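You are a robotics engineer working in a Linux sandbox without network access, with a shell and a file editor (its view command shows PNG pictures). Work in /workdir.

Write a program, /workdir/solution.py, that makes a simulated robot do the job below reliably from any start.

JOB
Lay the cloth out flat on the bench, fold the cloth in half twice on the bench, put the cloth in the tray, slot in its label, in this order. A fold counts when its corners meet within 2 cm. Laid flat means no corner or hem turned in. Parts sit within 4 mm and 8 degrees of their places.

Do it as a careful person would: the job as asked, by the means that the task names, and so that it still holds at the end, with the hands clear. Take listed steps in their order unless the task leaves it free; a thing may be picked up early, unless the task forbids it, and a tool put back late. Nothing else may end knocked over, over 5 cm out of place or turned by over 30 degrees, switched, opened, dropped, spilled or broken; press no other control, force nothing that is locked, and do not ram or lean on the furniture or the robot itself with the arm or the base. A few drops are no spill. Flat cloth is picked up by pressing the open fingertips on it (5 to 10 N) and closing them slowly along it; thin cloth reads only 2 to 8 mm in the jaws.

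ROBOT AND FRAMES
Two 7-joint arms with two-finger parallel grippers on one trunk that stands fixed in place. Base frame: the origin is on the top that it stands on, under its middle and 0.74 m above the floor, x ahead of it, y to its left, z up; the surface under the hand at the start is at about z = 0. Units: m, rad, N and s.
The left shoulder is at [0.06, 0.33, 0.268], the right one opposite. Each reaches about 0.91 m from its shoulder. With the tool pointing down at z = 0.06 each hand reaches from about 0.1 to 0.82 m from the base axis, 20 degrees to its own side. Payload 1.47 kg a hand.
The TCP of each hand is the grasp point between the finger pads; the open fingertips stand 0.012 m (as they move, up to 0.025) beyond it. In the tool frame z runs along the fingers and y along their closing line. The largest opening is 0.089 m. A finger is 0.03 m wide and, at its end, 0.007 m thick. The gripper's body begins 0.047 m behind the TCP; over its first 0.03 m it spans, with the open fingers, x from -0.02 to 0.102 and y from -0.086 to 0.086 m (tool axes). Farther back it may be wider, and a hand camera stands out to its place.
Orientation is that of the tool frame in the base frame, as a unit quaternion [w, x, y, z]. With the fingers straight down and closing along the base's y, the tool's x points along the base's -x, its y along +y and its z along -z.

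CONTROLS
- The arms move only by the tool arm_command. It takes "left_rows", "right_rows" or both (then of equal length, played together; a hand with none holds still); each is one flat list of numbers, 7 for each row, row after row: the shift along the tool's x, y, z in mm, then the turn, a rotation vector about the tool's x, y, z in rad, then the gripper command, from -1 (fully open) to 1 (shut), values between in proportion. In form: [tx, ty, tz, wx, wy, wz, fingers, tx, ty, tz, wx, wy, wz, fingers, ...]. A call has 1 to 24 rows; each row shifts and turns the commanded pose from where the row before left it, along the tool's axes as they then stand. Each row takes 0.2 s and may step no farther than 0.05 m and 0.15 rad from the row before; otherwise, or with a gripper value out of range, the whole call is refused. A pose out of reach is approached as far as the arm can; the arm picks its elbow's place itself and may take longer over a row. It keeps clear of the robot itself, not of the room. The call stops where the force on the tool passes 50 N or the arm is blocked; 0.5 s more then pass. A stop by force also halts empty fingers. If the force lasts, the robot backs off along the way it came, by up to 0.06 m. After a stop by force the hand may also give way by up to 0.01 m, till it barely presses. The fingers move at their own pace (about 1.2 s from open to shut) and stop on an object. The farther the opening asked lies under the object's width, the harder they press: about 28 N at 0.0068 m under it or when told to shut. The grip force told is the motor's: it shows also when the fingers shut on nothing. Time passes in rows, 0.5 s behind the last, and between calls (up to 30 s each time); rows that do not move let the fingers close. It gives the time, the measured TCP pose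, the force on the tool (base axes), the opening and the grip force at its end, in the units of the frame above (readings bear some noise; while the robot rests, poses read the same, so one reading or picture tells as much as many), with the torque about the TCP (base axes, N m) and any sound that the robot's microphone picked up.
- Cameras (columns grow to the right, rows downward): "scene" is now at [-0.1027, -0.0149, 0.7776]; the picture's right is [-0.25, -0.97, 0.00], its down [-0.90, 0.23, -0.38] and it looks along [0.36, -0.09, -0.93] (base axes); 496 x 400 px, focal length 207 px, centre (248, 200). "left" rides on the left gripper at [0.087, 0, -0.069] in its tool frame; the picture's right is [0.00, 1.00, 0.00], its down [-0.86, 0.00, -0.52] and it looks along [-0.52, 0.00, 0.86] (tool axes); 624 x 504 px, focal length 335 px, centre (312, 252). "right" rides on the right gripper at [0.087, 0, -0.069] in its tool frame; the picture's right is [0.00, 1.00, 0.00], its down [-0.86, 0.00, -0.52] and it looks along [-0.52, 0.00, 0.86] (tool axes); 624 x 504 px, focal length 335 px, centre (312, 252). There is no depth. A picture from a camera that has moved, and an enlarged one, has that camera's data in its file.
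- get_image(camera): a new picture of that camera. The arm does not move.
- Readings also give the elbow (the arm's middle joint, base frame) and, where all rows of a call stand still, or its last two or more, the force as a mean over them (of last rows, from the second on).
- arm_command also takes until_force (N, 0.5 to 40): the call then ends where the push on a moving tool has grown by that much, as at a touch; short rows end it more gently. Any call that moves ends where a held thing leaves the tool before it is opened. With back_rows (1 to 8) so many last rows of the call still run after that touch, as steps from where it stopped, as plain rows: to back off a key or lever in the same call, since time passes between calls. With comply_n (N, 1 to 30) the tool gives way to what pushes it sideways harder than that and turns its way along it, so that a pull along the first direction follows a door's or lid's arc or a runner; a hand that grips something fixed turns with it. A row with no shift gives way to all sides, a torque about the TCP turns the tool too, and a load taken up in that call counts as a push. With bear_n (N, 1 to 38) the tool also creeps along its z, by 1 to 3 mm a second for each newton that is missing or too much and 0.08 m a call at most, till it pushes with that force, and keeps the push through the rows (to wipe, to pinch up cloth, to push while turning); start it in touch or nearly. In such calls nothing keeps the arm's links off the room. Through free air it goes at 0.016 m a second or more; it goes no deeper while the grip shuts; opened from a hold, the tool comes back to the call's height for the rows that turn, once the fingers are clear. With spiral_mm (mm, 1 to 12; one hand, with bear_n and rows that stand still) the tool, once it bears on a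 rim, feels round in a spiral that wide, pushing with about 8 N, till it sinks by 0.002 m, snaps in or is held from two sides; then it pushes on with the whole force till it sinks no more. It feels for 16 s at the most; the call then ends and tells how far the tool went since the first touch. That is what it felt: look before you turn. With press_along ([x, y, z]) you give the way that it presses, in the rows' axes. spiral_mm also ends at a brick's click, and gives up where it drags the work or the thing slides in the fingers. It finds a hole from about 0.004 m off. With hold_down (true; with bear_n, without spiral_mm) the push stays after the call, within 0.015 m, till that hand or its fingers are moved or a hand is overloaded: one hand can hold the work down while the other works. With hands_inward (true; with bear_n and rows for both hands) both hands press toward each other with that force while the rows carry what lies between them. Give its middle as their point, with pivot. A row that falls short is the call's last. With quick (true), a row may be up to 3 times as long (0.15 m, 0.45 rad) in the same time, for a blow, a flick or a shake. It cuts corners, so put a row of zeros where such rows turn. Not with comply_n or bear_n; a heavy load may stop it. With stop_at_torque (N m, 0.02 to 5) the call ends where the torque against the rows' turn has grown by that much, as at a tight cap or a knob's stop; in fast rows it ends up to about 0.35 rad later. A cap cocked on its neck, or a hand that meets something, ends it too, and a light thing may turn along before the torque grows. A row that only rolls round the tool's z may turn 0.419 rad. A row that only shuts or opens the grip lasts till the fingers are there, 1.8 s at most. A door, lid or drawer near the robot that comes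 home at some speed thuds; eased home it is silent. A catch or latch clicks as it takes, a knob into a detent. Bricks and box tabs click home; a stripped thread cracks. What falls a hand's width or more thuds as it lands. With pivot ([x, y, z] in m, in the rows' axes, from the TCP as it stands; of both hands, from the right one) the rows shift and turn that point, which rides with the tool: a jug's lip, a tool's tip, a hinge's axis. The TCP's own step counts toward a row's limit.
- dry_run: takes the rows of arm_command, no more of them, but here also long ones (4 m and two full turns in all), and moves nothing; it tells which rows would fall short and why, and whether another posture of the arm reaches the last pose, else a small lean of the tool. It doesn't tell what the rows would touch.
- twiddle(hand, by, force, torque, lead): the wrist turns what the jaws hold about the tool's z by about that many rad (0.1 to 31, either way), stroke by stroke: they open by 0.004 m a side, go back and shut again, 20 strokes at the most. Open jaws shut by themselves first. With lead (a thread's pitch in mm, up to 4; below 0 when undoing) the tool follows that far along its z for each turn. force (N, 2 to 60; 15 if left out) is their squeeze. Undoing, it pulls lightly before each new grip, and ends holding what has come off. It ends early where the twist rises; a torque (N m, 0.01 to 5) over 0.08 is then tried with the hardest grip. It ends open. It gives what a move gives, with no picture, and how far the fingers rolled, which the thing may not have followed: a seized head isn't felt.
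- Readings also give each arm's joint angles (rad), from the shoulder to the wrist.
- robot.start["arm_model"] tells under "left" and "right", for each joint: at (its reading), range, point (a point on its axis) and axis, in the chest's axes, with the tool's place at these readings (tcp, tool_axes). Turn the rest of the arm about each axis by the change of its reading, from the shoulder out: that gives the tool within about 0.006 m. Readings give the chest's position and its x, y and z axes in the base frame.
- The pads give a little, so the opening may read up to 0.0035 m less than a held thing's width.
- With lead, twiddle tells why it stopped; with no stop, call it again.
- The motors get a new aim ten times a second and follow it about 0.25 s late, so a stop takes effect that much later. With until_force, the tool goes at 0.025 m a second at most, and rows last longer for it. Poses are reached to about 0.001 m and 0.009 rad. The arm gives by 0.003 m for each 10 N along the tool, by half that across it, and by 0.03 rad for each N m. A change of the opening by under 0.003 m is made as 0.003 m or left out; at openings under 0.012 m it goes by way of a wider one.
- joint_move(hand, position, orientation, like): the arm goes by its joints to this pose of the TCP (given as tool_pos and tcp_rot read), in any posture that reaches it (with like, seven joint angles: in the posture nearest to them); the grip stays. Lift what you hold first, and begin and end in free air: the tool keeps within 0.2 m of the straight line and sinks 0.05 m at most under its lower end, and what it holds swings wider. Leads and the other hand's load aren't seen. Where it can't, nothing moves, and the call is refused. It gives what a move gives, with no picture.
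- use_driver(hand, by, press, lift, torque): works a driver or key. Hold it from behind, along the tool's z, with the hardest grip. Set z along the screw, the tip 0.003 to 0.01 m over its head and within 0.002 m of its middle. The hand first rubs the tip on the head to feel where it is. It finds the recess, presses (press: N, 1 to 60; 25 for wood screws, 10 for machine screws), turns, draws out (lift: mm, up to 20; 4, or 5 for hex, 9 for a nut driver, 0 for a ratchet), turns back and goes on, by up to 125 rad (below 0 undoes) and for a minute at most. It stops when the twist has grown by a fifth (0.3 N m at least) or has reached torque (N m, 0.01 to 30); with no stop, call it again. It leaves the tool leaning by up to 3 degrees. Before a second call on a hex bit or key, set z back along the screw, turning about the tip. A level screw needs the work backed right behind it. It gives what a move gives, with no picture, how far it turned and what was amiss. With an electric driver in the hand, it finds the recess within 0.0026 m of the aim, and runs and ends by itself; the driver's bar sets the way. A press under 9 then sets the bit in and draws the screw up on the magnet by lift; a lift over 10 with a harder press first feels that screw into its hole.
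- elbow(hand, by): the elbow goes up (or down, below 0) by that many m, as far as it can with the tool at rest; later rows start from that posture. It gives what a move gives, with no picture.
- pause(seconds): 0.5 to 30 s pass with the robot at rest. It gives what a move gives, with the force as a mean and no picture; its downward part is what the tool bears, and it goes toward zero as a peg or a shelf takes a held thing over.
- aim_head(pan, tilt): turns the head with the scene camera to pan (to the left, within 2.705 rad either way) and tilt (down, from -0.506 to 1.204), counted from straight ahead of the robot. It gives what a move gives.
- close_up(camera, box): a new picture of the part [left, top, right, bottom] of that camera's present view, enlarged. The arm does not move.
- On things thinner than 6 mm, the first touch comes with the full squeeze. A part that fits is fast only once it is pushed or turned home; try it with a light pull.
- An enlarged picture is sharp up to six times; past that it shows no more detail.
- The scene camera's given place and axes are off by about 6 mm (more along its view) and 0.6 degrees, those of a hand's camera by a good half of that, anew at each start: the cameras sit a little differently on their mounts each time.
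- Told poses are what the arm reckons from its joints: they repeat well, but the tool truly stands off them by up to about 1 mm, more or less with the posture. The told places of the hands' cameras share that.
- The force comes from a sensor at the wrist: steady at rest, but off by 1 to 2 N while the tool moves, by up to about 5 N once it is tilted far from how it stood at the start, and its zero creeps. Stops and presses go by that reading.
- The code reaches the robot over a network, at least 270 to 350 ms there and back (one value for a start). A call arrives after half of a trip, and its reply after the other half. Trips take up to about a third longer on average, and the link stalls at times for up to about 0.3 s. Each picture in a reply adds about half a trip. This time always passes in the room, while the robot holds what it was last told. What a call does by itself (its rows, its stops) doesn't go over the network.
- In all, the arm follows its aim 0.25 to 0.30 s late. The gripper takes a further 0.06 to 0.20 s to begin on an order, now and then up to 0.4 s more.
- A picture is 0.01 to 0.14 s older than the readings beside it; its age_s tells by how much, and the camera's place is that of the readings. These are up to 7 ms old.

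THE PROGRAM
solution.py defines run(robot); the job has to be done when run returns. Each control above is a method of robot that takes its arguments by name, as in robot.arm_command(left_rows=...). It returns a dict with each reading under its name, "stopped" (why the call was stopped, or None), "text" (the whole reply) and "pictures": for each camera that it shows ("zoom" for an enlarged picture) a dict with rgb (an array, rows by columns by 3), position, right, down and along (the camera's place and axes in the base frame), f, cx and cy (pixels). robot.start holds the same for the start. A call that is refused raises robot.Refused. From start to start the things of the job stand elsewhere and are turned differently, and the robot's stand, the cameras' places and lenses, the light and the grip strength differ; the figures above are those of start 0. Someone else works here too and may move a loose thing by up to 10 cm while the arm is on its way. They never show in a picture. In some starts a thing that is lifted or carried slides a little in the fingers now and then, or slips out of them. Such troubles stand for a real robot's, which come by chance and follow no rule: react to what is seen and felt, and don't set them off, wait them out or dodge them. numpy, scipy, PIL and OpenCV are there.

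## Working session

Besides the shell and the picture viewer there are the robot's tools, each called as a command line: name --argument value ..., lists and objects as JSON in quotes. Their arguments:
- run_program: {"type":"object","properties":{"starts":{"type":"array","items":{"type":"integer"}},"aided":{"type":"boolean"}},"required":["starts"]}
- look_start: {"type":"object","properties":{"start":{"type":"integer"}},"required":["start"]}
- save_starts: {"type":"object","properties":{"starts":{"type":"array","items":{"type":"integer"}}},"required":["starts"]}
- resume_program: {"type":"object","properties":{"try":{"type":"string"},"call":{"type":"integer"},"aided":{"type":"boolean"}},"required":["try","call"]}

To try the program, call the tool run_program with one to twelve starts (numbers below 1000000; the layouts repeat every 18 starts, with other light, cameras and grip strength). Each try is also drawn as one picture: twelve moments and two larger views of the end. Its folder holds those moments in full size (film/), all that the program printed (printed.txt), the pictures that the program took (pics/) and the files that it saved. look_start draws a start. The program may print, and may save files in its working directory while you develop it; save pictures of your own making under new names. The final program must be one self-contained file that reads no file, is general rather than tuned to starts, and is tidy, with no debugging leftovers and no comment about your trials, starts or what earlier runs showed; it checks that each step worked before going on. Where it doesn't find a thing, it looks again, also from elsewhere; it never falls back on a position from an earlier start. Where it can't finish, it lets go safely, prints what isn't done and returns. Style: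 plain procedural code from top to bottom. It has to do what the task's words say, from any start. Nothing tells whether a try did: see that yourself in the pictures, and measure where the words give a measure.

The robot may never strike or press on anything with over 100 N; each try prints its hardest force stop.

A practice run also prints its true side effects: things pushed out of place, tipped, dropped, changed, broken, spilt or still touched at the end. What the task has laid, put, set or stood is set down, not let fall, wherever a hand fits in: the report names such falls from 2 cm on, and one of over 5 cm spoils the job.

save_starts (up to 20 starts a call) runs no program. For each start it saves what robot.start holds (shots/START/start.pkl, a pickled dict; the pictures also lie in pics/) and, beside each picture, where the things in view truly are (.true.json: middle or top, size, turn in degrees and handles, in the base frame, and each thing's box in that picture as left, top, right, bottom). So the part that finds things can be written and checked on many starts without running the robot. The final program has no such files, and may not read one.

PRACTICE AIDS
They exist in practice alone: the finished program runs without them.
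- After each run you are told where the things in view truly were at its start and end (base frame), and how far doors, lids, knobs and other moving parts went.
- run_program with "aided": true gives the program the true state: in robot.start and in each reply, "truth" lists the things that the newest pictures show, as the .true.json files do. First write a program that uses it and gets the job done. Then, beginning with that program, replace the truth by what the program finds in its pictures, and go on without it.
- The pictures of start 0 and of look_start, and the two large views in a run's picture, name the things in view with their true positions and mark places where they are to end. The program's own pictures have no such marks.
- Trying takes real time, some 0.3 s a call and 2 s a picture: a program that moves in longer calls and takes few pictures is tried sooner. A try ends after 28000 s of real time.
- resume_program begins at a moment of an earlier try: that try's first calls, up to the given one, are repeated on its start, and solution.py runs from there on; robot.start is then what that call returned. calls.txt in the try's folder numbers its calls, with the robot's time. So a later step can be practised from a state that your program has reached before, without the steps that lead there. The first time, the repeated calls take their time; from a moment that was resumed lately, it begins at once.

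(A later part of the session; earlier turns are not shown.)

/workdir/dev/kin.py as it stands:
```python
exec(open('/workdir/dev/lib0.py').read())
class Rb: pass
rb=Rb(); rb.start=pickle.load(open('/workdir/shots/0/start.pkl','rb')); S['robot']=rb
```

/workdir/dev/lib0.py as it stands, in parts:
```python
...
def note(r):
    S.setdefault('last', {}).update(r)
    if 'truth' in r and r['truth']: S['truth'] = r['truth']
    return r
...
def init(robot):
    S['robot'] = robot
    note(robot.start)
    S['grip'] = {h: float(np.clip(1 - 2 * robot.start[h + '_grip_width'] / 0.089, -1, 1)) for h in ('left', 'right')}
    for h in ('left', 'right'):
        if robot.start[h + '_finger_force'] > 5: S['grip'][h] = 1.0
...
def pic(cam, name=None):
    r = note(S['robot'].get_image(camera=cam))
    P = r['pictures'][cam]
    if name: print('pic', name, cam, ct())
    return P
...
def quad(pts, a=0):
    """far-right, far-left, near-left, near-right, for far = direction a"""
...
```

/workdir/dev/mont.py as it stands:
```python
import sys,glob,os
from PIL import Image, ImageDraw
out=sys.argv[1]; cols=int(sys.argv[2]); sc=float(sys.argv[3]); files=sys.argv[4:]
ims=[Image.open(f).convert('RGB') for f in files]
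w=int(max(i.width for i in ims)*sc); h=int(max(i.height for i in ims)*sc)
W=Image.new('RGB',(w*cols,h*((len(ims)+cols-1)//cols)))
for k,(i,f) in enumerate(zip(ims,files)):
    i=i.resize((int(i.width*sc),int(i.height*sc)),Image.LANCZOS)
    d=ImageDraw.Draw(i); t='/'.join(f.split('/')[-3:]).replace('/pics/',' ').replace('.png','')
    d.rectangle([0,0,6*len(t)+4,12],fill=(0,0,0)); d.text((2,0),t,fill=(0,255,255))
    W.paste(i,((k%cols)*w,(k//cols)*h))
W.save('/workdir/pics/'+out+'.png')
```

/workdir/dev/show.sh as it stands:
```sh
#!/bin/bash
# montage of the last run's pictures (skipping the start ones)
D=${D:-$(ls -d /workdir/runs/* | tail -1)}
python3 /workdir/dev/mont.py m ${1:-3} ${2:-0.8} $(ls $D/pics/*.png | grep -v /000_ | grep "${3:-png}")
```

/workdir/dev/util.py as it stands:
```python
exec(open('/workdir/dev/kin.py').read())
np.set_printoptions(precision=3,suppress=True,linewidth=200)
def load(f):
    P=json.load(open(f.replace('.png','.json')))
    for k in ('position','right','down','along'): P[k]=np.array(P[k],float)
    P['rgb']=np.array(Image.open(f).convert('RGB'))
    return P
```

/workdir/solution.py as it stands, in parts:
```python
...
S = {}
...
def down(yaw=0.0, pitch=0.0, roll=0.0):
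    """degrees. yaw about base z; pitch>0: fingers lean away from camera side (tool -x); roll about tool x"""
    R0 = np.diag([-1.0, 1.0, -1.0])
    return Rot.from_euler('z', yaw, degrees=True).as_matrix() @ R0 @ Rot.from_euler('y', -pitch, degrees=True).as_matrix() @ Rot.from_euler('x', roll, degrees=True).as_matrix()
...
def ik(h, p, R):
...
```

View /workdir/pics/m.png

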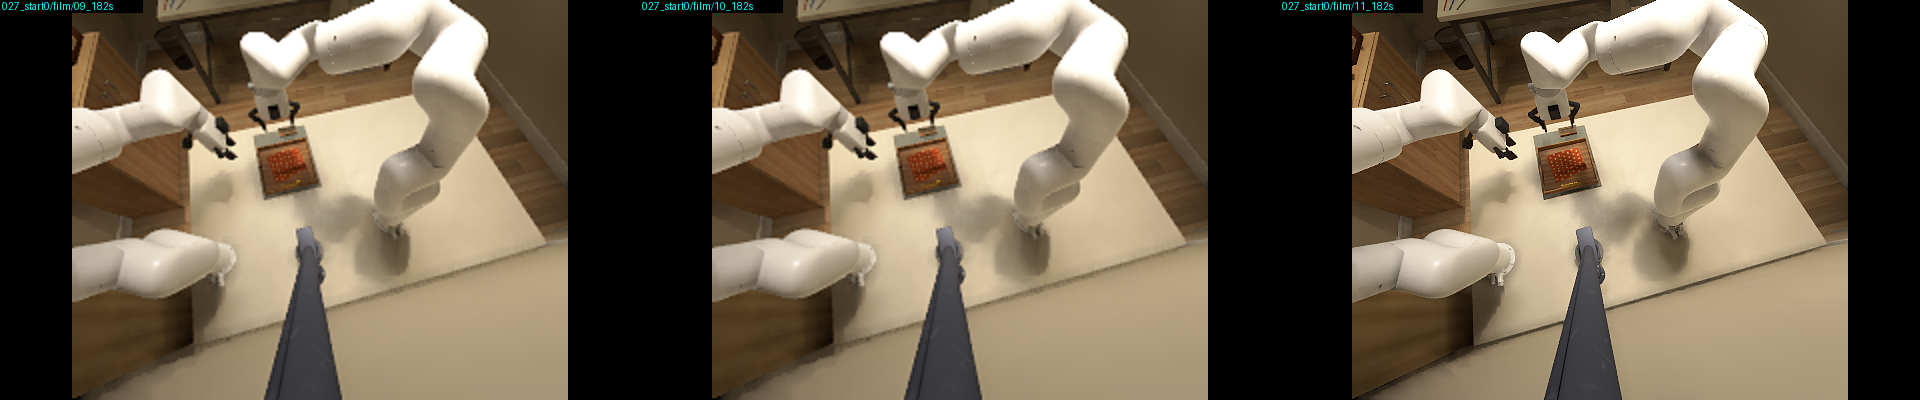

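```bash
cd /workdir/dev; grep -n "go right t=55.6" -B3 ../runs/007_start0/printed.txt | cut -c1-200; tail -5 ../runs/007_start0/solution.py; python3 - <<'E'
exec(open('/workdir/dev/util.py').read())
def joints(h,q):
    m=S['robot'].start['arm_model'][h]; R,t=np.eye(3),np.zeros(3); out=[]
    for a,c,d in zip(m['axis'],m['point'],np.array(q)-m['at']):
        out.append(R@np.array(c)+t+[0,0,0.268])
        Q=Rot.from_rotvec(np.array(a)/np.linalg.norm(a)*d).as_matrix(); t=t+R@(np.array(c)-Q@c); R=R@Q
    return np.array(out)
for h,p,R in [('left',[0.393,0.184,0.188],down(270,12)),('right',[0.273,-0.439,0.093],down(180)),('right',[0.354,-0.369,0.268],down(180)),('right',[0.336,-0.473,0.15],down(108)),('right',[0.247,-0.449,0.09],down(90)),('left',[0.37,0.057,0.12],down(270,12))]:
    q,e=ik(h,np.array(p),R); print(h,p,q,'elbow',joints(h,q)[3],'wrist',joints(h,q)[5])
E
```

```text
28-   slid right t=50.9 [0.4936, -0.5011, 0.0258] F [-0.5, 0.6, 4.7] w 0.0 21.8
29-  go right t=52.2 [ 0.4936 -0.5011  0.1   ] err mm [-0.5 -0.4 -1.1] rot 0.002 F [0.3, 0.6, 0.3] w 0.0591 0.1
30-stopped: stopped in row 7 (right hand): the arm was blocked (upper arm on somet
31:  go right t=55.6 [ 0.33 -0.35  0.3 ] err mm [ 23.9 -18.7 -32.3] rot 0.069 F [0.0, 0.2, 0.5] w 0.0888 0.1
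            slide({'right':d})
            go(right=(xy(pose('right')[0],0.10),None,-1))
        go(right=([0.33,-0.35,0.30], down(180,-25)))
        pic('right','e')
    print(time.time()-t0)
left [0.393, 0.184, 0.188] [ 0.311 -0.358  0.     2.543  0.254  0.908  1.73 ] elbow [0.009 0.346 0.561] wrist [0.318 0.247 0.427]
right [0.273, -0.439, 0.093] [-0.473 -0.619 -0.     3.009 -0.     0.752 -0.473] elbow [-0.053 -0.272  0.537] wrist [ 0.205 -0.404  0.34 ]
right [0.354, -0.369, 0.268] [-0.132 -0.629  0.     2.482 -0.     1.288 -0.132] elbow [-0.069 -0.313  0.536] wrist [ 0.279 -0.359  0.515]
right [0.336, -0.473, 0.15] [-0.478 -0.445 -0.     2.706 -0.     0.881  0.779] elbow [-0.01  -0.294  0.555] wrist [ 0.269 -0.438  0.397]
right [0.247, -0.449, 0.09] [-0.567 -0.71   0.     3.067  0.     0.785  1.004] elbow [-0.068 -0.249  0.524] wrist [ 0.183 -0.408  0.337]
left [0.37, 0.057, 0.12] [ 0.669 -0.091  0.     2.525  0.294  0.597  2.005] elbow [0.08  0.314 0.565] wrist [0.301 0.14  0.355]
```

```bash
cd /workdir/dev; cat > e24.py <<'E'
def run(robot):
    init(robot)
    for k in ('left_joint angles','left_elbow','right_joint angles','right_elbow'): print(k,robot.start[k])
    print(robot.start['text'][:300])
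    for pan,tilt in ((1.3,0.5),(2.3,0.5),(-1.3,0.5)):
        r=note(robot.aim_head(pan=pan,tilt=tilt)); print(r.keys() and list(r.get('pictures',{})))
        pic('scene')
E
cat lib0.py e24.py > ../solution.py; tail -5 ../runs/027_start0/calls.txt
```

```text
82 174.9 s get_image
83 175.4 s get_image
84 178.2 s arm_command
85 181.7 s arm_command
86 182.0 s get_image
```

resume_program --try "027_start0" --call 83 --aided true

```text
start 0: the program ran to its end; ended at 184 s after 6 calls; force stops 0; side effects: none; picture: runs/028_start0/film.png
truly, at the start (base frame, m): cloth middle [0.198, -0.669, 0.006], its own corners [[0.308, -0.799, 0.003], [0.356, -0.597, 0.005], [0.068, -0.557, 0.001], [0.05, -0.694, 0.001]], 60% lying open; bench top [0.225, -0.22, 0.0], turned 90.0 degrees; tray top [0.38, 0.01, 0.014], turned 90.0 degrees; label card middle [0.55, -0.03, 0.035], turned 90.0 degrees; tray middle [0.38, 0.01, 0.037], turned 90.0 degrees; fabric project board middle [0.42, 0.01, 0.012], turned 90.0 degrees
truly, at the end (base frame, m): cloth middle [0.386, 0.008, 0.021], its own corners [[0.351, 0.039, 0.017], [0.31, 0.068, 0.018], [0.318, 0.064, 0.015], [0.324, 0.057, 0.015]], 22% lying open; bench top [0.225, -0.22, 0.0], turned 90.0 degrees; tray top [0.38, 0.01, 0.014], turned 90.0 degrees; label card middle [0.55, -0.03, 0.035], turned 90.0 degrees; tray middle [0.38, 0.01, 0.037], turned 90.0 degrees; fabric project board middle [0.42, 0.01, 0.012], turned 90.0 degrees
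left_joint angles [0.812, -0.136, -0.096, 2.601, 0.274, 0.555, 2.058]
left_elbow [0.0719, 0.325, 0.5651]
right_joint angles [0.129, -0.126, 0.63, 2.552, 0.41, 0.583, 2.0]
right_elbow [0.0611, -0.299, 0.5639]
taken
[]
[]
[]
```

```bash
cd /workdir; dev/show.sh 3 1.1 'scene'
```

```text
(no output)
```

View /workdir/pics/m.png

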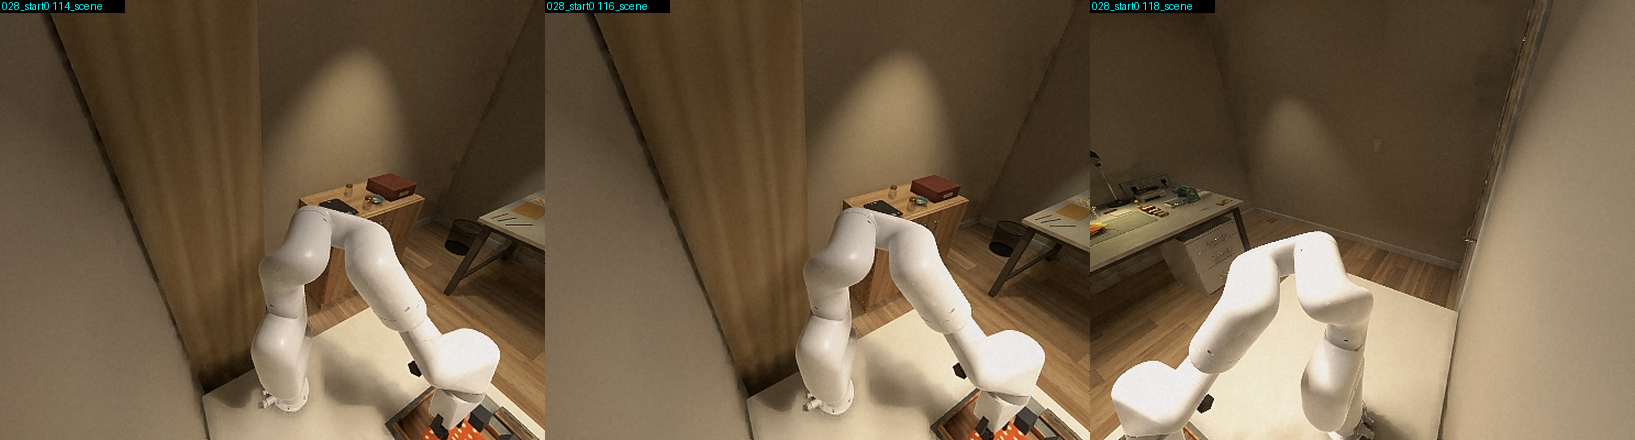

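```bash
mkdir -p /workdir/src; cd /workdir/src; cat > a_base.py <<'E'
"""Lay a cloth flat, fold it twice, put it in the tray and slot in the tray's label."""
import cv2
import numpy as np
from scipy import ndimage
from scipy.optimize import least_squares
from scipy.spatial.transform import Rotation

BOTH = ("left", "right")
SIDE = {"left": 1.0, "right": -1.0}
OPEN = 0.089            # widest opening of the jaws
TIPS = 0.026            # height of the TCP over the surface that the fingertips touch

state = {}              # the robot, its newest readings, and what has been found so far


class Trouble(Exception):
    """A step has failed in a way that the step itself cannot mend."""


# ---------------------------------------------------------------- geometry

def unit(v):
    return np.asarray(v, float) / np.linalg.norm(v)


def heading(v):
    return float(np.degrees(np.arctan2(v[1], v[0])))


def axes(angle):
    """The level direction at this heading, and the one to its left."""
    c, s = np.cos(np.radians(angle)), np.sin(np.radians(angle))
    return np.array([c, s]), np.array([-s, c])


def wrap(angle, period=360.0):
    return (angle + period / 2) % period - period / 2


def at(point, z):
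    return np.array([point[0], point[1], z], float)


def down(side, lean=0.0, roll=0.0):
    """Fingers down, camera towards heading `side`, wrist leaning `lean` degrees towards the camera."""
    turn = Rotation.from_euler("ZYX", [side, lean, roll], degrees=True).as_matrix()
    return turn @ np.diag([1.0, -1.0, -1.0])


# ---------------------------------------------------------------- the arms

def call(control, **args):
    reply = getattr(state["robot"], control)(**args)
    state["now"].update(reply)
    return reply


def pose(hand):
    w, x, y, z = state["now"][hand + "_tcp_rot"]
    return np.array(state["now"][hand + "_tool_pos"], float), Rotation.from_quat([x, y, z, w]).as_matrix()


def width(hand):
    return state["now"][hand + "_grip_width"]


def play(paths, **options):
    """Run lists of (place, turn, opening), one for each hand. Gives why it stopped, or None."""
    rows = {}
    for hand, path in paths.items():
        place, turn = pose(hand)
        rows[hand] = []
        for p, r, opening in path:
            rows[hand].append([*(turn.T @ (p - place) * 1000), *Rotation.from_matrix(turn.T @ r).as_rotvec(),
                               np.clip(1 - 2 * opening / OPEN, -1, 1)])
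            place, turn = p, r
        state["opening"][hand] = path[-1][2]
    for first in range(0, len(rows[hand]), 24):
        args = {h + "_rows": np.ravel(rows[h][first:first + 24]).tolist() for h in rows}
        stopped = call("arm_command", **args, **options)["stopped"]
        if stopped and "until_force" not in options: dbg("STOP", stopped)  #DBG
        if stopped:
            return stopped
    return None


def route(stops, step, swing=0.13):
    """Straight lines through stops, each a dict of hand: (place, turn) or (place, turn, opening)."""
    last = {hand: (*pose(hand), state["opening"][hand]) for hand in stops[0]}
    paths = {hand: [] for hand in last}
    for stop in stops:
        spin = {h: Rotation.from_matrix(last[h][1].T @ stop[h][1]).as_rotvec() for h in last}
        count = int(max(max(np.linalg.norm(stop[h][0] - last[h][0]) / step, np.linalg.norm(spin[h]) / swing)
                        for h in last)) + 1
        for hand, (place, turn, opening) in last.items():
            goal = (*stop[hand], opening)[:3]
            for share in np.arange(1, count + 1) / count:
                paths[hand].append((place + (goal[0] - place) * share,
                                    turn @ Rotation.from_rotvec(spin[hand] * share).as_matrix(), goal[2]))
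            last[hand] = goal
    return paths


def move(*stops, step=0.04):
    """Move through the stops; it is trouble if a hand is stopped or falls far short."""
    stopped = play(route(stops, step))
    for hand, goal in stops[-1].items():
        if np.linalg.norm(pose(hand)[0] - goal[0]) > 0.003: dbg("short", hand, goal[0], pose(hand)[0] - goal[0])  #DBG
        if stopped or np.linalg.norm(pose(hand)[0] - goal[0]) > 0.025:
            raise Trouble("the %s hand did not get there (%s)" % (hand, stopped or "out of reach"))


def rise(hands, z, step=0.03):
    move({h: (at(pose(h)[0], max(z, pose(h)[0][2])), pose(h)[1]) for h in hands}, step=step)


def set_jaws(hands, opening):
    play({h: [(*pose(h), opening)] for h in hands})


def shoulder(hand):
    start = state["robot"].start
    return np.add(start["arm_model"][hand]["point"][0], start["chest position"])


def posture(hand, place, turn):
    """Joint angles for a pose with the elbow straight up, and how far they miss it."""
    start = state["robot"].start
    arm = start["arm_model"][hand]

    def miss(angles):
        spin, shift = np.eye(3), np.array(start["chest position"], float)
        for axis, point, change in zip(arm["axis"], np.array(arm["point"]), angles - arm["at"]):
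            joint = Rotation.from_rotvec(unit(axis) * change).as_matrix()
            spin, shift = spin @ joint, shift + spin @ (point - joint @ point)
        error = Rotation.from_matrix(np.array(arm["tool_axes"]) @ spin.T @ turn).as_rotvec()
        return np.r_[spin @ arm["tcp"] + shift - place, 0.1 * error, 0.005 * angles[2]]

    way, sense = heading(place - shoulder(hand)), np.sign(arm["axis"][0][2])
    guess = [sense * np.radians(way), 0.2, 0, 1.8, 0, 1.0, -sense * np.radians(wrap(heading(turn[:, 0]) - way))]
    fit = least_squares(miss, guess)
    return fit.x, np.abs(fit.fun[:6]).max()


def swing_to(hand, place, turn):
    """Go by the joints, through free air, and arrive with the elbow straight up."""
    x, y, z, w = Rotation.from_matrix(turn).as_quat().tolist()
    reply = call("joint_move", hand=hand, position=np.asarray(place, float).tolist(), orientation=[w, x, y, z],
                 like=posture(hand, place, turn)[0].tolist())
    dbg("swing", hand, place, reply[hand + "_joint angles"], reply["stopped"])  #DBG
    if reply["stopped"]:
        raise Trouble("the %s arm was stopped (%s)" % (hand, reply["stopped"]))


def touch(hand, floor):
    """Lower a hand till it meets something; it is trouble if it meets nothing."""
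    place, turn = pose(hand)
    if not play(route([{hand: (at(place, floor + TIPS - 0.012), turn)}], 0.003), until_force=3):
        raise Trouble("the %s hand felt nothing under it" % hand)
    dbg("touch", hand, pose(hand)[0])  #DBG


def drag(hand, stops, step=0.018):
    """Press on the cloth and slide it through stops of (point, degrees turned in all)."""
    place, turn = pose(hand)
    paths = route([{hand: (place, turn)}] * 3 + [
        {hand: (at(point, place[2]), Rotation.from_euler("z", angle, degrees=True).as_matrix() @ turn)}
        for point, angle in stops], step, 0.1)
    if play(paths, bear_n=4):
        raise Trouble("the %s hand was stopped as it slid the cloth" % hand)
E
cat > b_see.py <<'E'


# ---------------------------------------------------------------- pictures

def prepare(picture, camera):
    """A picture with its colours as floats and its camera's axes as the columns of a matrix."""
    return {"camera": camera, "rgb": np.asarray(picture["rgb"], np.float32), "f": picture["f"],
            "centre": np.array([picture["cx"], picture["cy"]], float), "eye": np.array(picture["position"], float),
            "frame": np.array([picture["right"], picture["down"], picture["along"]], float).T}


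def snap(camera):
    return prepare(call("get_image", camera=camera)["pictures"][camera], camera)


def mounted(view):
    """Place and axes of a view's camera, with what is known of its mount's error."""
    error = state["mount"][view["camera"]]
    return view["eye"] + view["frame"] @ error[:3], view["frame"] @ Rotation.from_rotvec(error[3:]).as_matrix()


def project(view, points):
    eye, frame = mounted(view)
    local = (np.asarray(points, float) - eye) @ frame
    return view["centre"] + view["f"] * local[..., :2] / np.maximum(local[..., 2:], 1e-3)


def on_plane(view, pixels, z):
    eye, frame = mounted(view)
    slope = (np.asarray(pixels, float) - view["centre"]) / view["f"]
    ray = slope @ frame[:, :2].T + frame[:, 2]
    return (eye + ray * (z - eye[2]) / np.minimum(ray[..., 2:], -1e-3))[..., :2]


def sample(image, pixels):
    return ndimage.map_coordinates(image, [pixels[..., 1], pixels[..., 0]], order=1, mode="nearest")


def redness(view):
    colour = cv2.GaussianBlur(view["rgb"], (0, 0), 0.7) + 4
    return np.log(colour[..., 0] / colour[..., 1])


def cloth_outline(view, z=0.002):
    """Outline of the cloth on the bench, and whether the picture holds all of it; None if there is none."""
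    red = redness(view)
    count, labels = cv2.connectedComponents((red > 0.61).astype(np.uint8))
    votes = np.bincount(labels[red > 0.76], minlength=count)
    if votes.max() < 40:
        return None, False
    mask = (labels == votes.argmax()).astype(np.uint8)
    rim = max(cv2.findContours(mask, cv2.RETR_EXTERNAL, cv2.CHAIN_APPROX_NONE)[0], key=len)[:, 0]
    whole = rim.min() > 2 and (rim.max(0) < np.array(mask.shape[::-1]) - 3).all()
    return on_plane(view, rim, z), whole


def corner(outline, u, v):
    """The corner of an outline that points along u + v."""
    a, b = outline @ u, outline @ v
    tip = np.argmax(a + b)
    near = np.hypot(a - a[tip], b - b[tip]) < 0.018
    return a[near].max() * u + b[near].max() * v


def corners(outline, ahead=0.0):
    """Far right, far left, near left and near right corner, with far about the heading `ahead`."""
    angle = cv2.minAreaRect((outline * 1000).astype(np.float32))[2]
    u, v = axes(ahead + wrap(angle - ahead, 90))
    return np.array([corner(outline, u * s, v * t) for s, t in ((1, -1), (1, 1), (-1, 1), (-1, -1))])


def sides(quad):
    """Lengths of the far, left, near and right side."""
    return np.linalg.norm(np.roll(quad, -1, 0) - quad, axis=1)


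def area(outline):
    return cv2.contourArea((outline * 1000).astype(np.float32)) / 1e6


def overlook(point, z, side=0.0):
    """A pose at height z from which the hand's camera has this point of the bench in free view."""
    return at(point[:2] + axes(side)[0] * (0.42 * z - 0.058), z), down(side)
E
cat > dbg.py <<'E'


def dbg(*a):
    np.set_printoptions(precision=4, suppress=True, linewidth=200)
    print("[%.0f]" % state["now"]["time"], *a)
def truth(name="cloth"):
    t = state["now"].get("truth")
    if not t: return None
    for x in (t["things"] if isinstance(t, dict) else t):
        if x["name"] == name: return x
def mm(a):
    return (np.array(a) * 1000).round().astype(int).tolist()
def dbgt(tag):
    c = truth()
    if c:
        C = np.array(c["own_corners"]); D = np.linalg.norm(C[:, None] - C[None], axis=2)
        dbg("  TRUE", tag, "open %.2f top %.3f" % (c["lies_open"], c["top_z"]), mm(C), "sides", mm(sides(C)), "max %.0f" % (D.max() * 1000))
E
cat > t_flat.py <<'E'


def begin(robot):
    state.update(robot=robot, now=dict(robot.start), opening={h: robot.start[h + "_grip_width"] for h in BOTH},
                 mount={camera: np.zeros(6) for camera in ("left", "right", "scene")})

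def run(robot):
    begin(robot)
    tray = np.array(truth("tray")["top"][:2]) if truth("tray") else np.array([0.38,0.01])
    yc = min(tray[1] - 0.33, 0)
    out, _ = cloth_outline(prepare(robot.start["pictures"]["right"], "right"))
    guess = out.mean(0) - [0.08, 0]
    swing_to("left", at(tray + [0.08, 0], 0.25), down(0))
    snap("left")
    swing_to("right", *overlook(guess, 0.33))
    out, whole = cloth_outline(snap("right")); Q = corners(out)
    dbgt("start"); dbg(whole, mm(Q), mm(sides(Q)), area(out))
    e = unit(Q[1] - Q[2]); p = (Q[1] + Q[2]) / 2 + np.array([e[1], -e[0]]) * 0.025
    move({"right": (at(p, 0.12), down(-30), 0)}, {"right": (at(p, 0.055), down(-30))})
    snap("right")
    touch("right", 0)
    drag("right", [([0.41, p[1] + 0.04], heading(e) * -0.5), ([0.42, p[1] + 0.14], -heading(e)), ([0.39, yc + 0.12], -heading(e))])
    move({"right": (at(pose("right")[0], 0.1), pose("right")[1], OPEN)}, {"right": overlook(np.array([0.39, yc]), 0.33)})
    out, whole = cloth_outline(snap("right")); Q = corners(out)
    dbgt("flat"); dbg(whole, mm(Q), mm(sides(Q)), area(out))
    c = Q.mean(0)
    move({"right": overlook(c + [0.02, -0.04], 0.18, -90)}); snap("right")
    move({"right": (at(Q[0] + [-0.05, 0.02], 0.10), down(0))}); snap("right")
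    move({"left": (at(Q[1] + [-0.08, 0.06], 0.18), down(80))}); snap("left")
    move({"left": (at(Q[1] + [-0.05, -0.02], 0.10), down(0))}); snap("left")
    dbgt("flat")
E
cat a_base.py b_see.py dbg.py t_flat.py > ../solution.py; python3 - <<'E'
import sys; sys.path.insert(0,'/workdir')
exec(open('/workdir/solution.py').read())
import numpy as np
print(down(180).round(2)); print(down(0,20).round(2)); print(down(90,20).round(2)); print(down(0,0,20).round(2))
E
```

```text
[[-1.  0.  0.]
 [ 0.  1.  0.]
 [ 0.  0. -1.]]
[[ 0.94  0.   -0.34]
 [ 0.   -1.    0.  ]
 [-0.34  0.   -0.94]]
[[ 0.    1.   -0.  ]
 [ 0.94 -0.   -0.34]
 [-0.34 -0.   -0.94]]
[[ 1.    0.    0.  ]
 [ 0.   -0.94  0.34]
 [ 0.   -0.34 -0.94]]
```

run_program --starts '[1,3,7,11]' --aided true

```text
start 1: the program ran to its end; ended at 44 s after 19 calls; force stops 0; side effects: none; picture: runs/029_start1/film.png
truly, at the start (base frame, m): cloth middle [0.209, -0.663, 0.006], its own corners [[0.367, -0.728, 0.003], [0.317, -0.526, 0.005], [0.043, -0.624, 0.001], [0.091, -0.754, 0.001]], 60% lying open; bench top [0.225, -0.22, 0.0], turned 90.0 degrees; tray top [0.38, 0.01, 0.014], turned 90.0 degrees; label card middle [0.55, -0.03, 0.035], turned 90.0 degrees; tray middle [0.38, 0.01, 0.037], turned 90.0 degrees; fabric project board middle [0.42, 0.01, 0.012], turned 90.0 degrees
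truly, at the end (base frame, m): cloth middle [0.383, -0.331, 0.001], its own corners [[0.517, -0.48, 0.003], [0.542, -0.202, 0.005], [0.244, -0.177, 0.001], [0.243, -0.456, 0.001]], 95% lying open; bench top [0.225, -0.22, 0.0], turned 90.0 degrees; tray top [0.38, 0.01, 0.014], turned 90.0 degrees; label card middle [0.55, -0.03, 0.035], turned 90.0 degrees; fabric project board middle [0.42, 0.01, 0.012], turned 90.0 degrees; tray middle [0.38, 0.01, 0.037], turned 90.0 degrees
[4] swing left [0.46 0.01 0.25] [0.721, 0.131, -0.051, 1.82, 0.01, 1.194, 0.667] None
[10] swing right [ 0.2921 -0.6502  0.33  ] [-0.951, -0.283, 0.007, 2.039, 0.003, 1.386, -0.949] None
[10]   TRUE start open 0.60 top 0.030 [[367, -728, 3], [317, -526, 5], [43, -624, 1], [91, -754, 1]] sides [208, 291, 139, 277] max 340
[10] True [[367, -727], [315, -526], [40, -624], [89, -758]] [207, 292, 143, 279] 0.04882013362794602
[16] touch right [ 0.1854 -0.5992  0.026 ]
[28]   TRUE flat open 0.95 top 0.009 [[517, -480, 3], [542, -202, 5], [244, -177, 1], [243, -456, 1]] sides [279, 299, 279, 275] max 408
[28] True [[513, -482], [539, -202], [243, -177], [236, -457]] [281, 298, 280, 279] 0.08018038346342253
[43]   TRUE flat open 0.95 top 0.009 [[517, -480, 3], [542, -202, 5], [244, -177, 1], [243, -456, 1]] sides [279, 299, 279, 275] max 408

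start 3: the program ran to its end; ended at 43 s after 19 calls; force stops 0; side effects: none; picture: runs/029_start3/film.png
truly, at the start (base frame, m): cloth middle [0.294, -0.287, 0.006], its own corners [[0.414, -0.409, 0.003], [0.447, -0.204, 0.005], [0.156, -0.186, 0.001], [0.148, -0.324, 0.001]], 60% lying open; bench top [0.225, 0.18, 0.0], turned 90.0 degrees; tray top [0.38, 0.41, 0.014], turned 90.0 degrees; label card middle [0.55, 0.37, 0.035], turned 90.0 degrees; tray middle [0.38, 0.41, 0.037], turned 90.0 degrees; fabric project board middle [0.42, 0.41, 0.012], turned 90.0 degrees
truly, at the end (base frame, m): cloth middle [0.388, -0.011, 0.001], its own corners [[0.526, -0.158, 0.003], [0.545, 0.12, 0.005], [0.246, 0.14, 0.001], [0.25, -0.14, 0.001]], 95% lying open; bench top [0.225, 0.18, 0.0], turned 90.0 degrees; tray top [0.38, 0.41, 0.014], turned 90.0 degrees; label card middle [0.55, 0.37, 0.035], turned 90.0 degrees; fabric project board middle [0.42, 0.41, 0.012], turned 90.0 degrees; tray middle [0.38, 0.41, 0.037], turned 90.0 degrees
[4] swing left [0.46 0.41 0.25] [-0.173, -0.22, -0.023, 2.208, -0.007, 1.154, -0.19] None
[9] swing right [ 0.3784 -0.2885  0.33  ] [0.119, -0.538, 0.009, 2.246, 0.002, 1.433, 0.127] None
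[9]   TRUE start open 0.60 top 0.030 [[414, -409, 3], [447, -204, 5], [156, -186, 1], [148, -324, 1]] sides [208, 292, 138, 279] max 341
[9] True [[415, -409], [444, -205], [156, -188], [149, -333]] [205, 289, 145, 276] 0.04807196199844976
[16] touch right [ 0.2986 -0.2201  0.0255]
[26]   TRUE flat open 0.95 top 0.009 [[526, -158, 3], [545, 120, 5], [246, 140, 1], [250, -140, 1]] sides [279, 300, 280, 277] max 409
[26] True [[522, -160], [542, 119], [245, 138], [248, -141]] [279, 297, 279, 275] 0.07842518587273088
[42]   TRUE flat open 0.95 top 0.009 [[526, -158, 3], [545, 120, 5], [246, 140, 1], [250, -140, 1]] sides [279, 300, 280, 277] max 409

start 7: the program ran to its end; ended at 43 s after 19 calls; force stops 0; side effects: none; picture: runs/029_start7/film.png
truly, at the start (base frame, m): cloth middle [0.292, -0.7, 0.006], its own corners [[0.433, -0.796, 0.003], [0.425, -0.588, 0.005], [0.137, -0.628, 0.001], [0.157, -0.765, 0.001]], 59% lying open; bench top [0.225, -0.22, 0.0], turned 90.0 degrees; tray top [0.38, 0.01, 0.014], turned 90.0 degrees; label card middle [0.55, -0.03, 0.035], turned 90.0 degrees; tray middle [0.38, 0.01, 0.037], turned 90.0 degrees; fabric project board middle [0.42, 0.01, 0.012], turned 90.0 degrees
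truly, at the end (base frame, m): cloth middle [0.386, -0.331, 0.001], its own corners [[0.524, -0.478, 0.003], [0.542, -0.199, 0.005], [0.243, -0.181, 0.001], [0.25, -0.459, 0.001]], 95% lying open; bench top [0.225, -0.22, 0.0], turned 90.0 degrees; tray top [0.38, 0.01, 0.014], turned 90.0 degrees; label card middle [0.55, -0.03, 0.035], turned 90.0 degrees; fabric project board middle [0.42, 0.01, 0.012], turned 90.0 degrees; tray middle [0.38, 0.01, 0.037], turned 90.0 degrees
[4] swing left [0.46 0.01 0.25] [0.653, 0.127, 0.023, 1.824, -0.002, 1.19, 0.681] None
[10] swing right [ 0.3551 -0.6984  0.33  ] [-0.953, -0.026, 0.058, 1.778, 0.0, 1.388, -0.892] None
[10]   TRUE start open 0.59 top 0.031 [[433, -796, 3], [425, -588, 5], [137, -628, 1], [157, -765, 1]] sides [208, 291, 138, 278] max 340
[10] True [[433, -793], [424, -589], [140, -629], [160, -767]] [203, 286, 140, 274] 0.04747158915876318
[16] touch right [ 0.2856 -0.6336  0.0256]
[28]   TRUE flat open 0.95 top 0.010 [[524, -478, 3], [542, -199, 5], [243, -181, 1], [250, -459, 1]] sides [280, 300, 278, 275] max 409
[28] True [[521, -478], [540, -201], [247, -184], [250, -458]] [278, 293, 274, 272] 0.07801074496995494
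[43]   TRUE flat open 0.95 top 0.010 [[524, -478, 3], [542, -199, 5], [243, -181, 1], [250, -459, 1]] sides [280, 300, 278, 275] max 409

start 11: the program ran to its end; ended at 45 s after 19 calls; force stops 0; side effects: none; picture: runs/029_start11/film.png
truly, at the start (base frame, m): cloth middle [0.179, -0.651, 0.006], its own corners [[0.299, -0.772, 0.003], [0.332, -0.567, 0.005], [0.042, -0.549, 0.001], [0.033, -0.686, 0.001]], 60% lying open; bench top [0.225, -0.22, 0.0], turned 90.0 degrees; tray top [0.38, 0.01, 0.014], turned 90.0 degrees; label card middle [0.55, -0.03, 0.035], turned 90.0 degrees; tray middle [0.38, 0.01, 0.037], turned 90.0 degrees; fabric project board middle [0.42, 0.01, 0.012], turned 90.0 degrees
truly, at the end (base frame, m): cloth middle [0.388, -0.328, 0.001], its own corners [[0.525, -0.474, 0.003], [0.544, -0.196, 0.005], [0.245, -0.177, 0.001], [0.25, -0.457, 0.001]], 95% lying open; bench top [0.225, -0.22, 0.0], turned 90.0 degrees; tray top [0.38, 0.01, 0.014], turned 90.0 degrees; label card middle [0.55, -0.03, 0.035], turned 90.0 degrees; fabric project board middle [0.42, 0.01, 0.012], turned 90.0 degrees; tray middle [0.38, 0.01, 0.037], turned 90.0 degrees
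[4] swing left [0.46 0.01 0.25] [0.663, 0.127, 0.012, 1.824, -0.003, 1.192, 0.675] None
[10] swing right [ 0.3204 -0.6444  0.33  ] [-0.885, -0.244, 0.003, 2.004, 0.003, 1.379, -0.878] None
[10]   TRUE start open 0.60 top 0.030 [[299, -772, 3], [332, -567, 5], [42, -549, 1], [33, -686, 1]] sides [208, 291, 137, 280] max 340
[10] True [[298, -768], [329, -568], [46, -551], [37, -689]] [202, 284, 139, 273] 0.045952359440657196
[17] touch right [ 0.1846 -0.5866  0.0259]
[28] short right [ 0.4706 -0.32    0.33  ] [ 0.0007 -0.0018 -0.0027]
[28]   TRUE flat open 0.95 top 0.009 [[525, -474, 3], [544, -196, 5], [245, -177, 1], [250, -457, 1]] sides [279, 300, 280, 276] max 408
[28] True [[520, -473], [540, -198], [249, -179], [250, -453]] [276, 291, 274, 271] 0.07567884464660135
[44]   TRUE flat open 0.95 top 0.009 [[525, -474, 3], [544, -196, 5], [245, -177, 1], [250, -457, 1]] sides [279, 300, 280, 276] max 408
```

```bash
cd /workdir; ls -d runs/* | tail -4; python3 dev/mont.py m 6 0.42 $(for d in $(ls -d runs/* | tail -4); do ls $d/pics/*.png | grep -v /000_ | sed -n '2,7p'; done)
```

```text
runs/029_start1
runs/029_start11
runs/029_start3
runs/029_start7
```

View /workdir/pics/m.png

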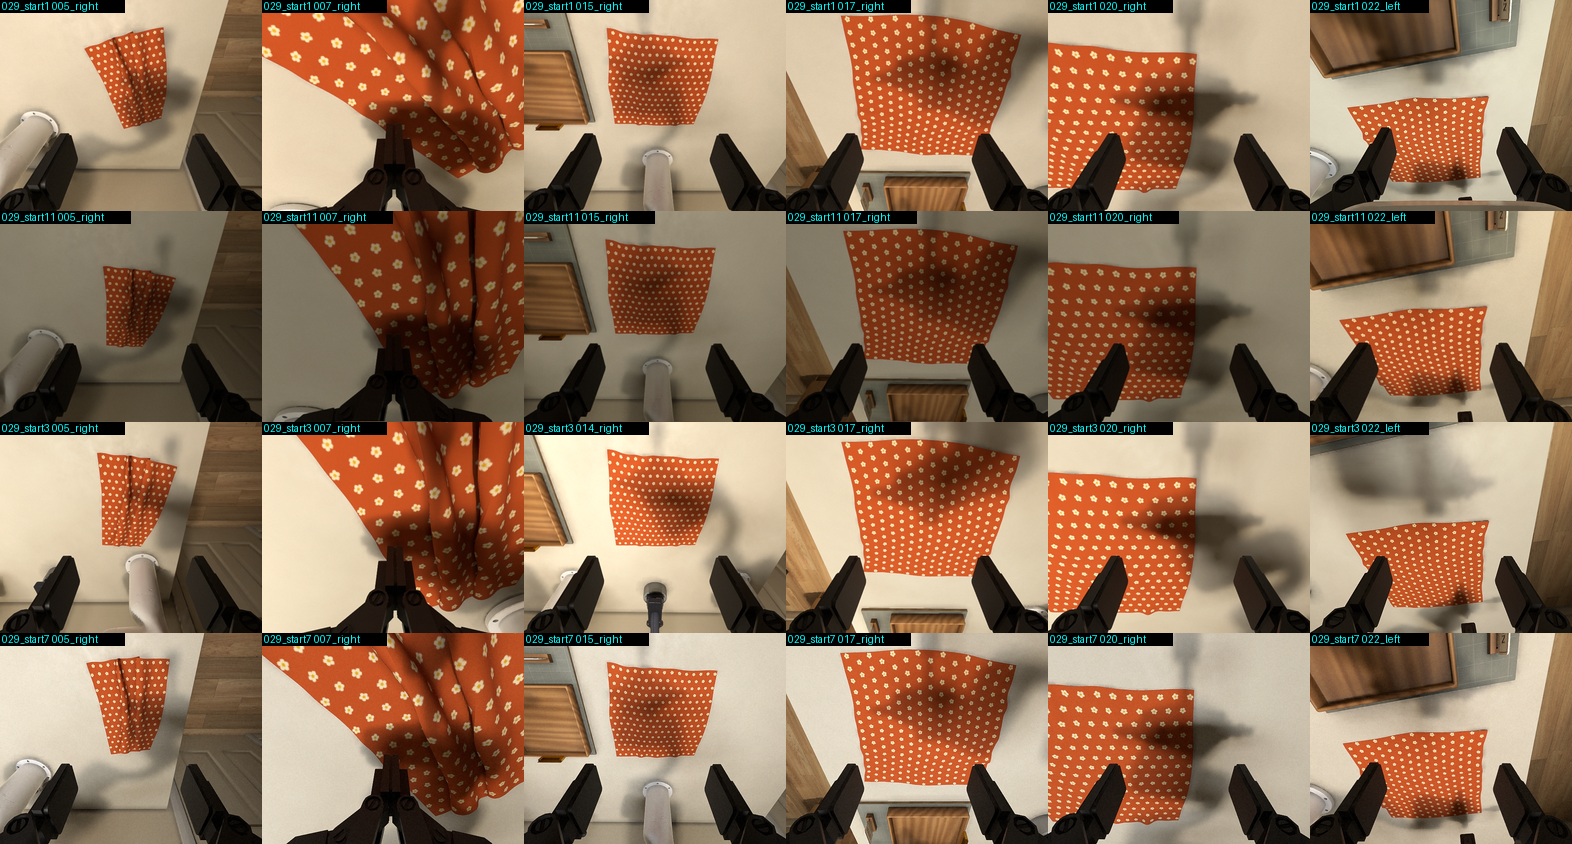

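```bash
cd /workdir/src; cat > c_cal.py <<'E'


def calibrate(views, quad):
    """Find the errors of the hand cameras' mounts that make these views of the flat cloth agree."""
    grid = np.stack(np.meshgrid(*[np.arange(-0.18, 0.18, 0.003)] * 2), -1).reshape(-1, 2) + quad.mean(0)
    fence = (quad * 1000).astype(np.float32)
    grid = grid[[cv2.pointPolygonTest(fence, tuple(p * 1000), True) > -20 for p in grid]]
    points = np.c_[grid, np.full(len(grid), 0.002)]
    seen = []
    for view in views:
        column, row = project(view, points).T
        seen.append((column > 15) & (column < 609) & (row > 15) & (row < 285))
    pairs = [(i, j, seen[i] & seen[j]) for i in range(len(views)) for j in range(i)]
    spread = np.tile([0.004] * 3 + [0.007] * 3, 2)

    def mismatch(errors, maps):
        state["mount"].update(left=errors[:6], right=errors[6:])
        values = [sample(image, project(view, points)) for image, view in zip(maps, views)]
        return np.concatenate([(values[i] - values[j])[both] for i, j, both in pairs] + [0.05 * errors / spread])

    errors = np.zeros(12)
    for blur in (0.009, 0.004, 0.0015):
        maps = [cv2.GaussianBlur(np.clip(redness(view), 0.3, 0.7), (0, 0), blur * view["f"] / (1.15 * view["eye"][2]))
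                for view in views]
        fit = least_squares(mismatch, errors, args=(maps,), x_scale=spread, loss="soft_l1", f_scale=0.05, max_nfev=12)
        errors = fit.x
        dbg("cal", blur, errors * 1000, np.sqrt(np.mean(fit.fun ** 2)), fit.nfev)  #DBG
    return float(np.sqrt(np.mean(mismatch(errors, maps) ** 2)))
E
cat > off.py <<'E'
import json, glob, time, pickle, re
from PIL import Image
for f in ('a_base','b_see','c_cal','dbg'): exec(open('/workdir/src/%s.py'%f).read())
np.set_printoptions(precision=3,suppress=True,linewidth=200)
class Rb: pass
rb=Rb(); rb.start=pickle.load(open('/workdir/shots/0/start.pkl','rb'))
def reset():
    state.update(robot=rb, now={'time':0}, mount={c: np.zeros(6) for c in ("left","right","scene")})
reset()
def load(f,cam=None):
    P=json.load(open(f.replace('.png','.json'))); P['rgb']=np.array(Image.open(f).convert('RGB'))
    return prepare(P, cam or f.split('_')[-1][:-4])
def true_corners(d,tag):
    l=[l for l in open(d+'/printed.txt') if 'TRUE '+tag in l][-1]
    return np.array(eval(re.search(r'\[\[.*\]\]',l).group(0)))/1000
E
cat > /tmp/t.py <<'E'
exec(open('/workdir/src/off.py').read())
for n in (1,3,7,11):
    reset(); d=f'/workdir/runs/029_start{n}'
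    fs=sorted(glob.glob(d+'/pics/*.png'))[-5:]; V=[load(f) for f in fs]
    T=true_corners(d,'flat')
    Q=corners(cloth_outline(V[0])[0]); print(n,'before',mm(Q-T[:,:2]))
    t=time.time(); r=calibrate(V,Q); print('time',time.time()-t,r)
    for v in V:
        Q=corners(cloth_outline(v)[0]); print('   ',v['camera'],mm(Q-T[:,:2]))
E
python3 /tmp/t.py
```

```text
1 before [[-4, -2], [-3, 0], [-1, 0], [-7, -1]]
[0] cal 0.009 [-3.8158  3.0646 -4.377  -1.6475 -0.2522 -1.8117 -0.0581  1.7001 -0.7524  8.3826  2.7869 -4.1289] 0.012627148768342754 12
[0] cal 0.004 [-2.3935  4.1795 -5.5833 -0.4849 -8.1581  0.3258 -1.183   1.4772  3.8742 10.164   3.0976 -1.409 ] 0.023188655706085845 12
[0] cal 0.0015 [-3.0294  3.3183 -5.8596 -3.099  -5.7974  4.8787 -0.7215  1.8291  3.8022 10.7808  1.4918  0.2753] 0.030075756983709897 12
time 2.4031593799591064 0.030075756983709897
    right [[-3, -1], [-2, -1], [4, -2], [-2, 1]]
    right [[-2, -1], [1, 0], [17, -4], [-3, 0]]
    right [[-2, -1], [-16, -112], [4, -12], [-1, 0]]
    left [[-3, -3], [-1, -3], [2, -1], [-3, -3]]
    left [[3, 89], [-1, -1], [1, -1], [50, -13]]
3 before [[-4, -2], [-3, -1], [-1, -2], [-2, -1]]
[0] cal 0.009 [-0.9365 -1.5325  0.0879  0.9738 -4.5039 -5.8379 -0.8801  0.5204 -4.7274  3.2805  1.5077 -0.9613] 0.013153645959772604 12
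[0] cal 0.004 [  0.348    0.501   -2.9783   6.4645 -11.6417  -1.851   -1.7943   0.4863   0.0116   5.5645   1.2795   1.7671] 0.02432724524626663 12
[0] cal 0.0015 [-0.3952  0.5747 -3.7359  7.7515 -9.2907  1.6552 -1.3692  0.8418  0.0085  6.3091 -0.2495  3.3266] 0.029949503931808303 12
time 2.3285608291625977 0.029949503931808303
    right [[-3, -1], [-1, 0], [3, -1], [0, 2]]
    right [[-2, -1], [2, 1], [22, -2], [-3, 1]]
    right [[-2, -1], [-14, -104], [3, -1], [-1, 1]]
    left [[-3, 0], [0, -2], [0, 0], [-2, 1]]
    left [[0, 90], [-1, -1], [3, 1], [23, -1]]
7 before [[-3, 0], [-2, -2], [4, -3], [0, 1]]
[0] cal 0.009 [  2.1772   1.306    1.5883  -4.529   -0.7774 -16.3621   1.1274   1.5746  -3.4013   2.9134  -0.1477  -6.205 ] 0.01209576049492431 12
[0] cal 0.004 [  1.669    0.9905   0.772   -6.2125  -0.6859 -13.9401   1.581    1.2259  -2.5235   2.2306  -1.3535  -7.5003] 0.022780575450874356 12
[0] cal 0.0015 [ 0.6453  0.4326  0.4486 -7.4628  3.4049 -9.7279  2.2631  1.5253 -2.8872  2.5745 -3.3681 -6.0801] 0.031037000261228995 12
time 2.382136821746826 0.031037000261228995
    right [[-1, -1], [-2, 0], [3, -2], [0, -1]]
    right [[0, 0], [-1, 1], [35, -4], [-2, -1]]
    right [[-1, 0], [-13, -103], [-2, -2], [-2, -1]]
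    left [[-1, -7], [-1, -2], [1, -2], [-3, -6]]
    left [[1, 91], [-1, -1], [-2, -1], [26, -9]]
11 before [[-5, 1], [-4, -2], [4, -2], [0, 4]]
[0] cal 0.009 [  7.6681   2.666    3.0821  -2.6095  -1.384  -11.2221   0.196    0.3334 -10.1175   2.151    2.3075  -1.3194] 0.013143831178221821 12
[0] cal 0.004 [  5.0345   0.3766   7.3576 -11.4669   6.5931  -8.9977  -1.3776  -0.7833  -6.0678   1.4853   4.821   -3.7284] 0.023451900559774107 12
[0] cal 0.0015 [  4.1979  -0.0757   7.1303 -13.009    9.8722  -6.7626  -1.3586  -0.8646  -6.2181   1.0911   4.8597  -3.9931] 0.029510846229701918 12
time 2.181084394454956 0.029510846229701918
    right [[0, -1], [-1, 0], [5, -2], [1, 1]]
    right [[1, -1], [1, 2], [30, -2], [-1, 0]]
    right [[1, 0], [-13, -98], [5, -3], [1, 0]]
    left [[0, -4], [0, -1], [3, -2], [1, -3]]
    left [[2, 86], [0, -1], [2, -2], [7, -4]]
```

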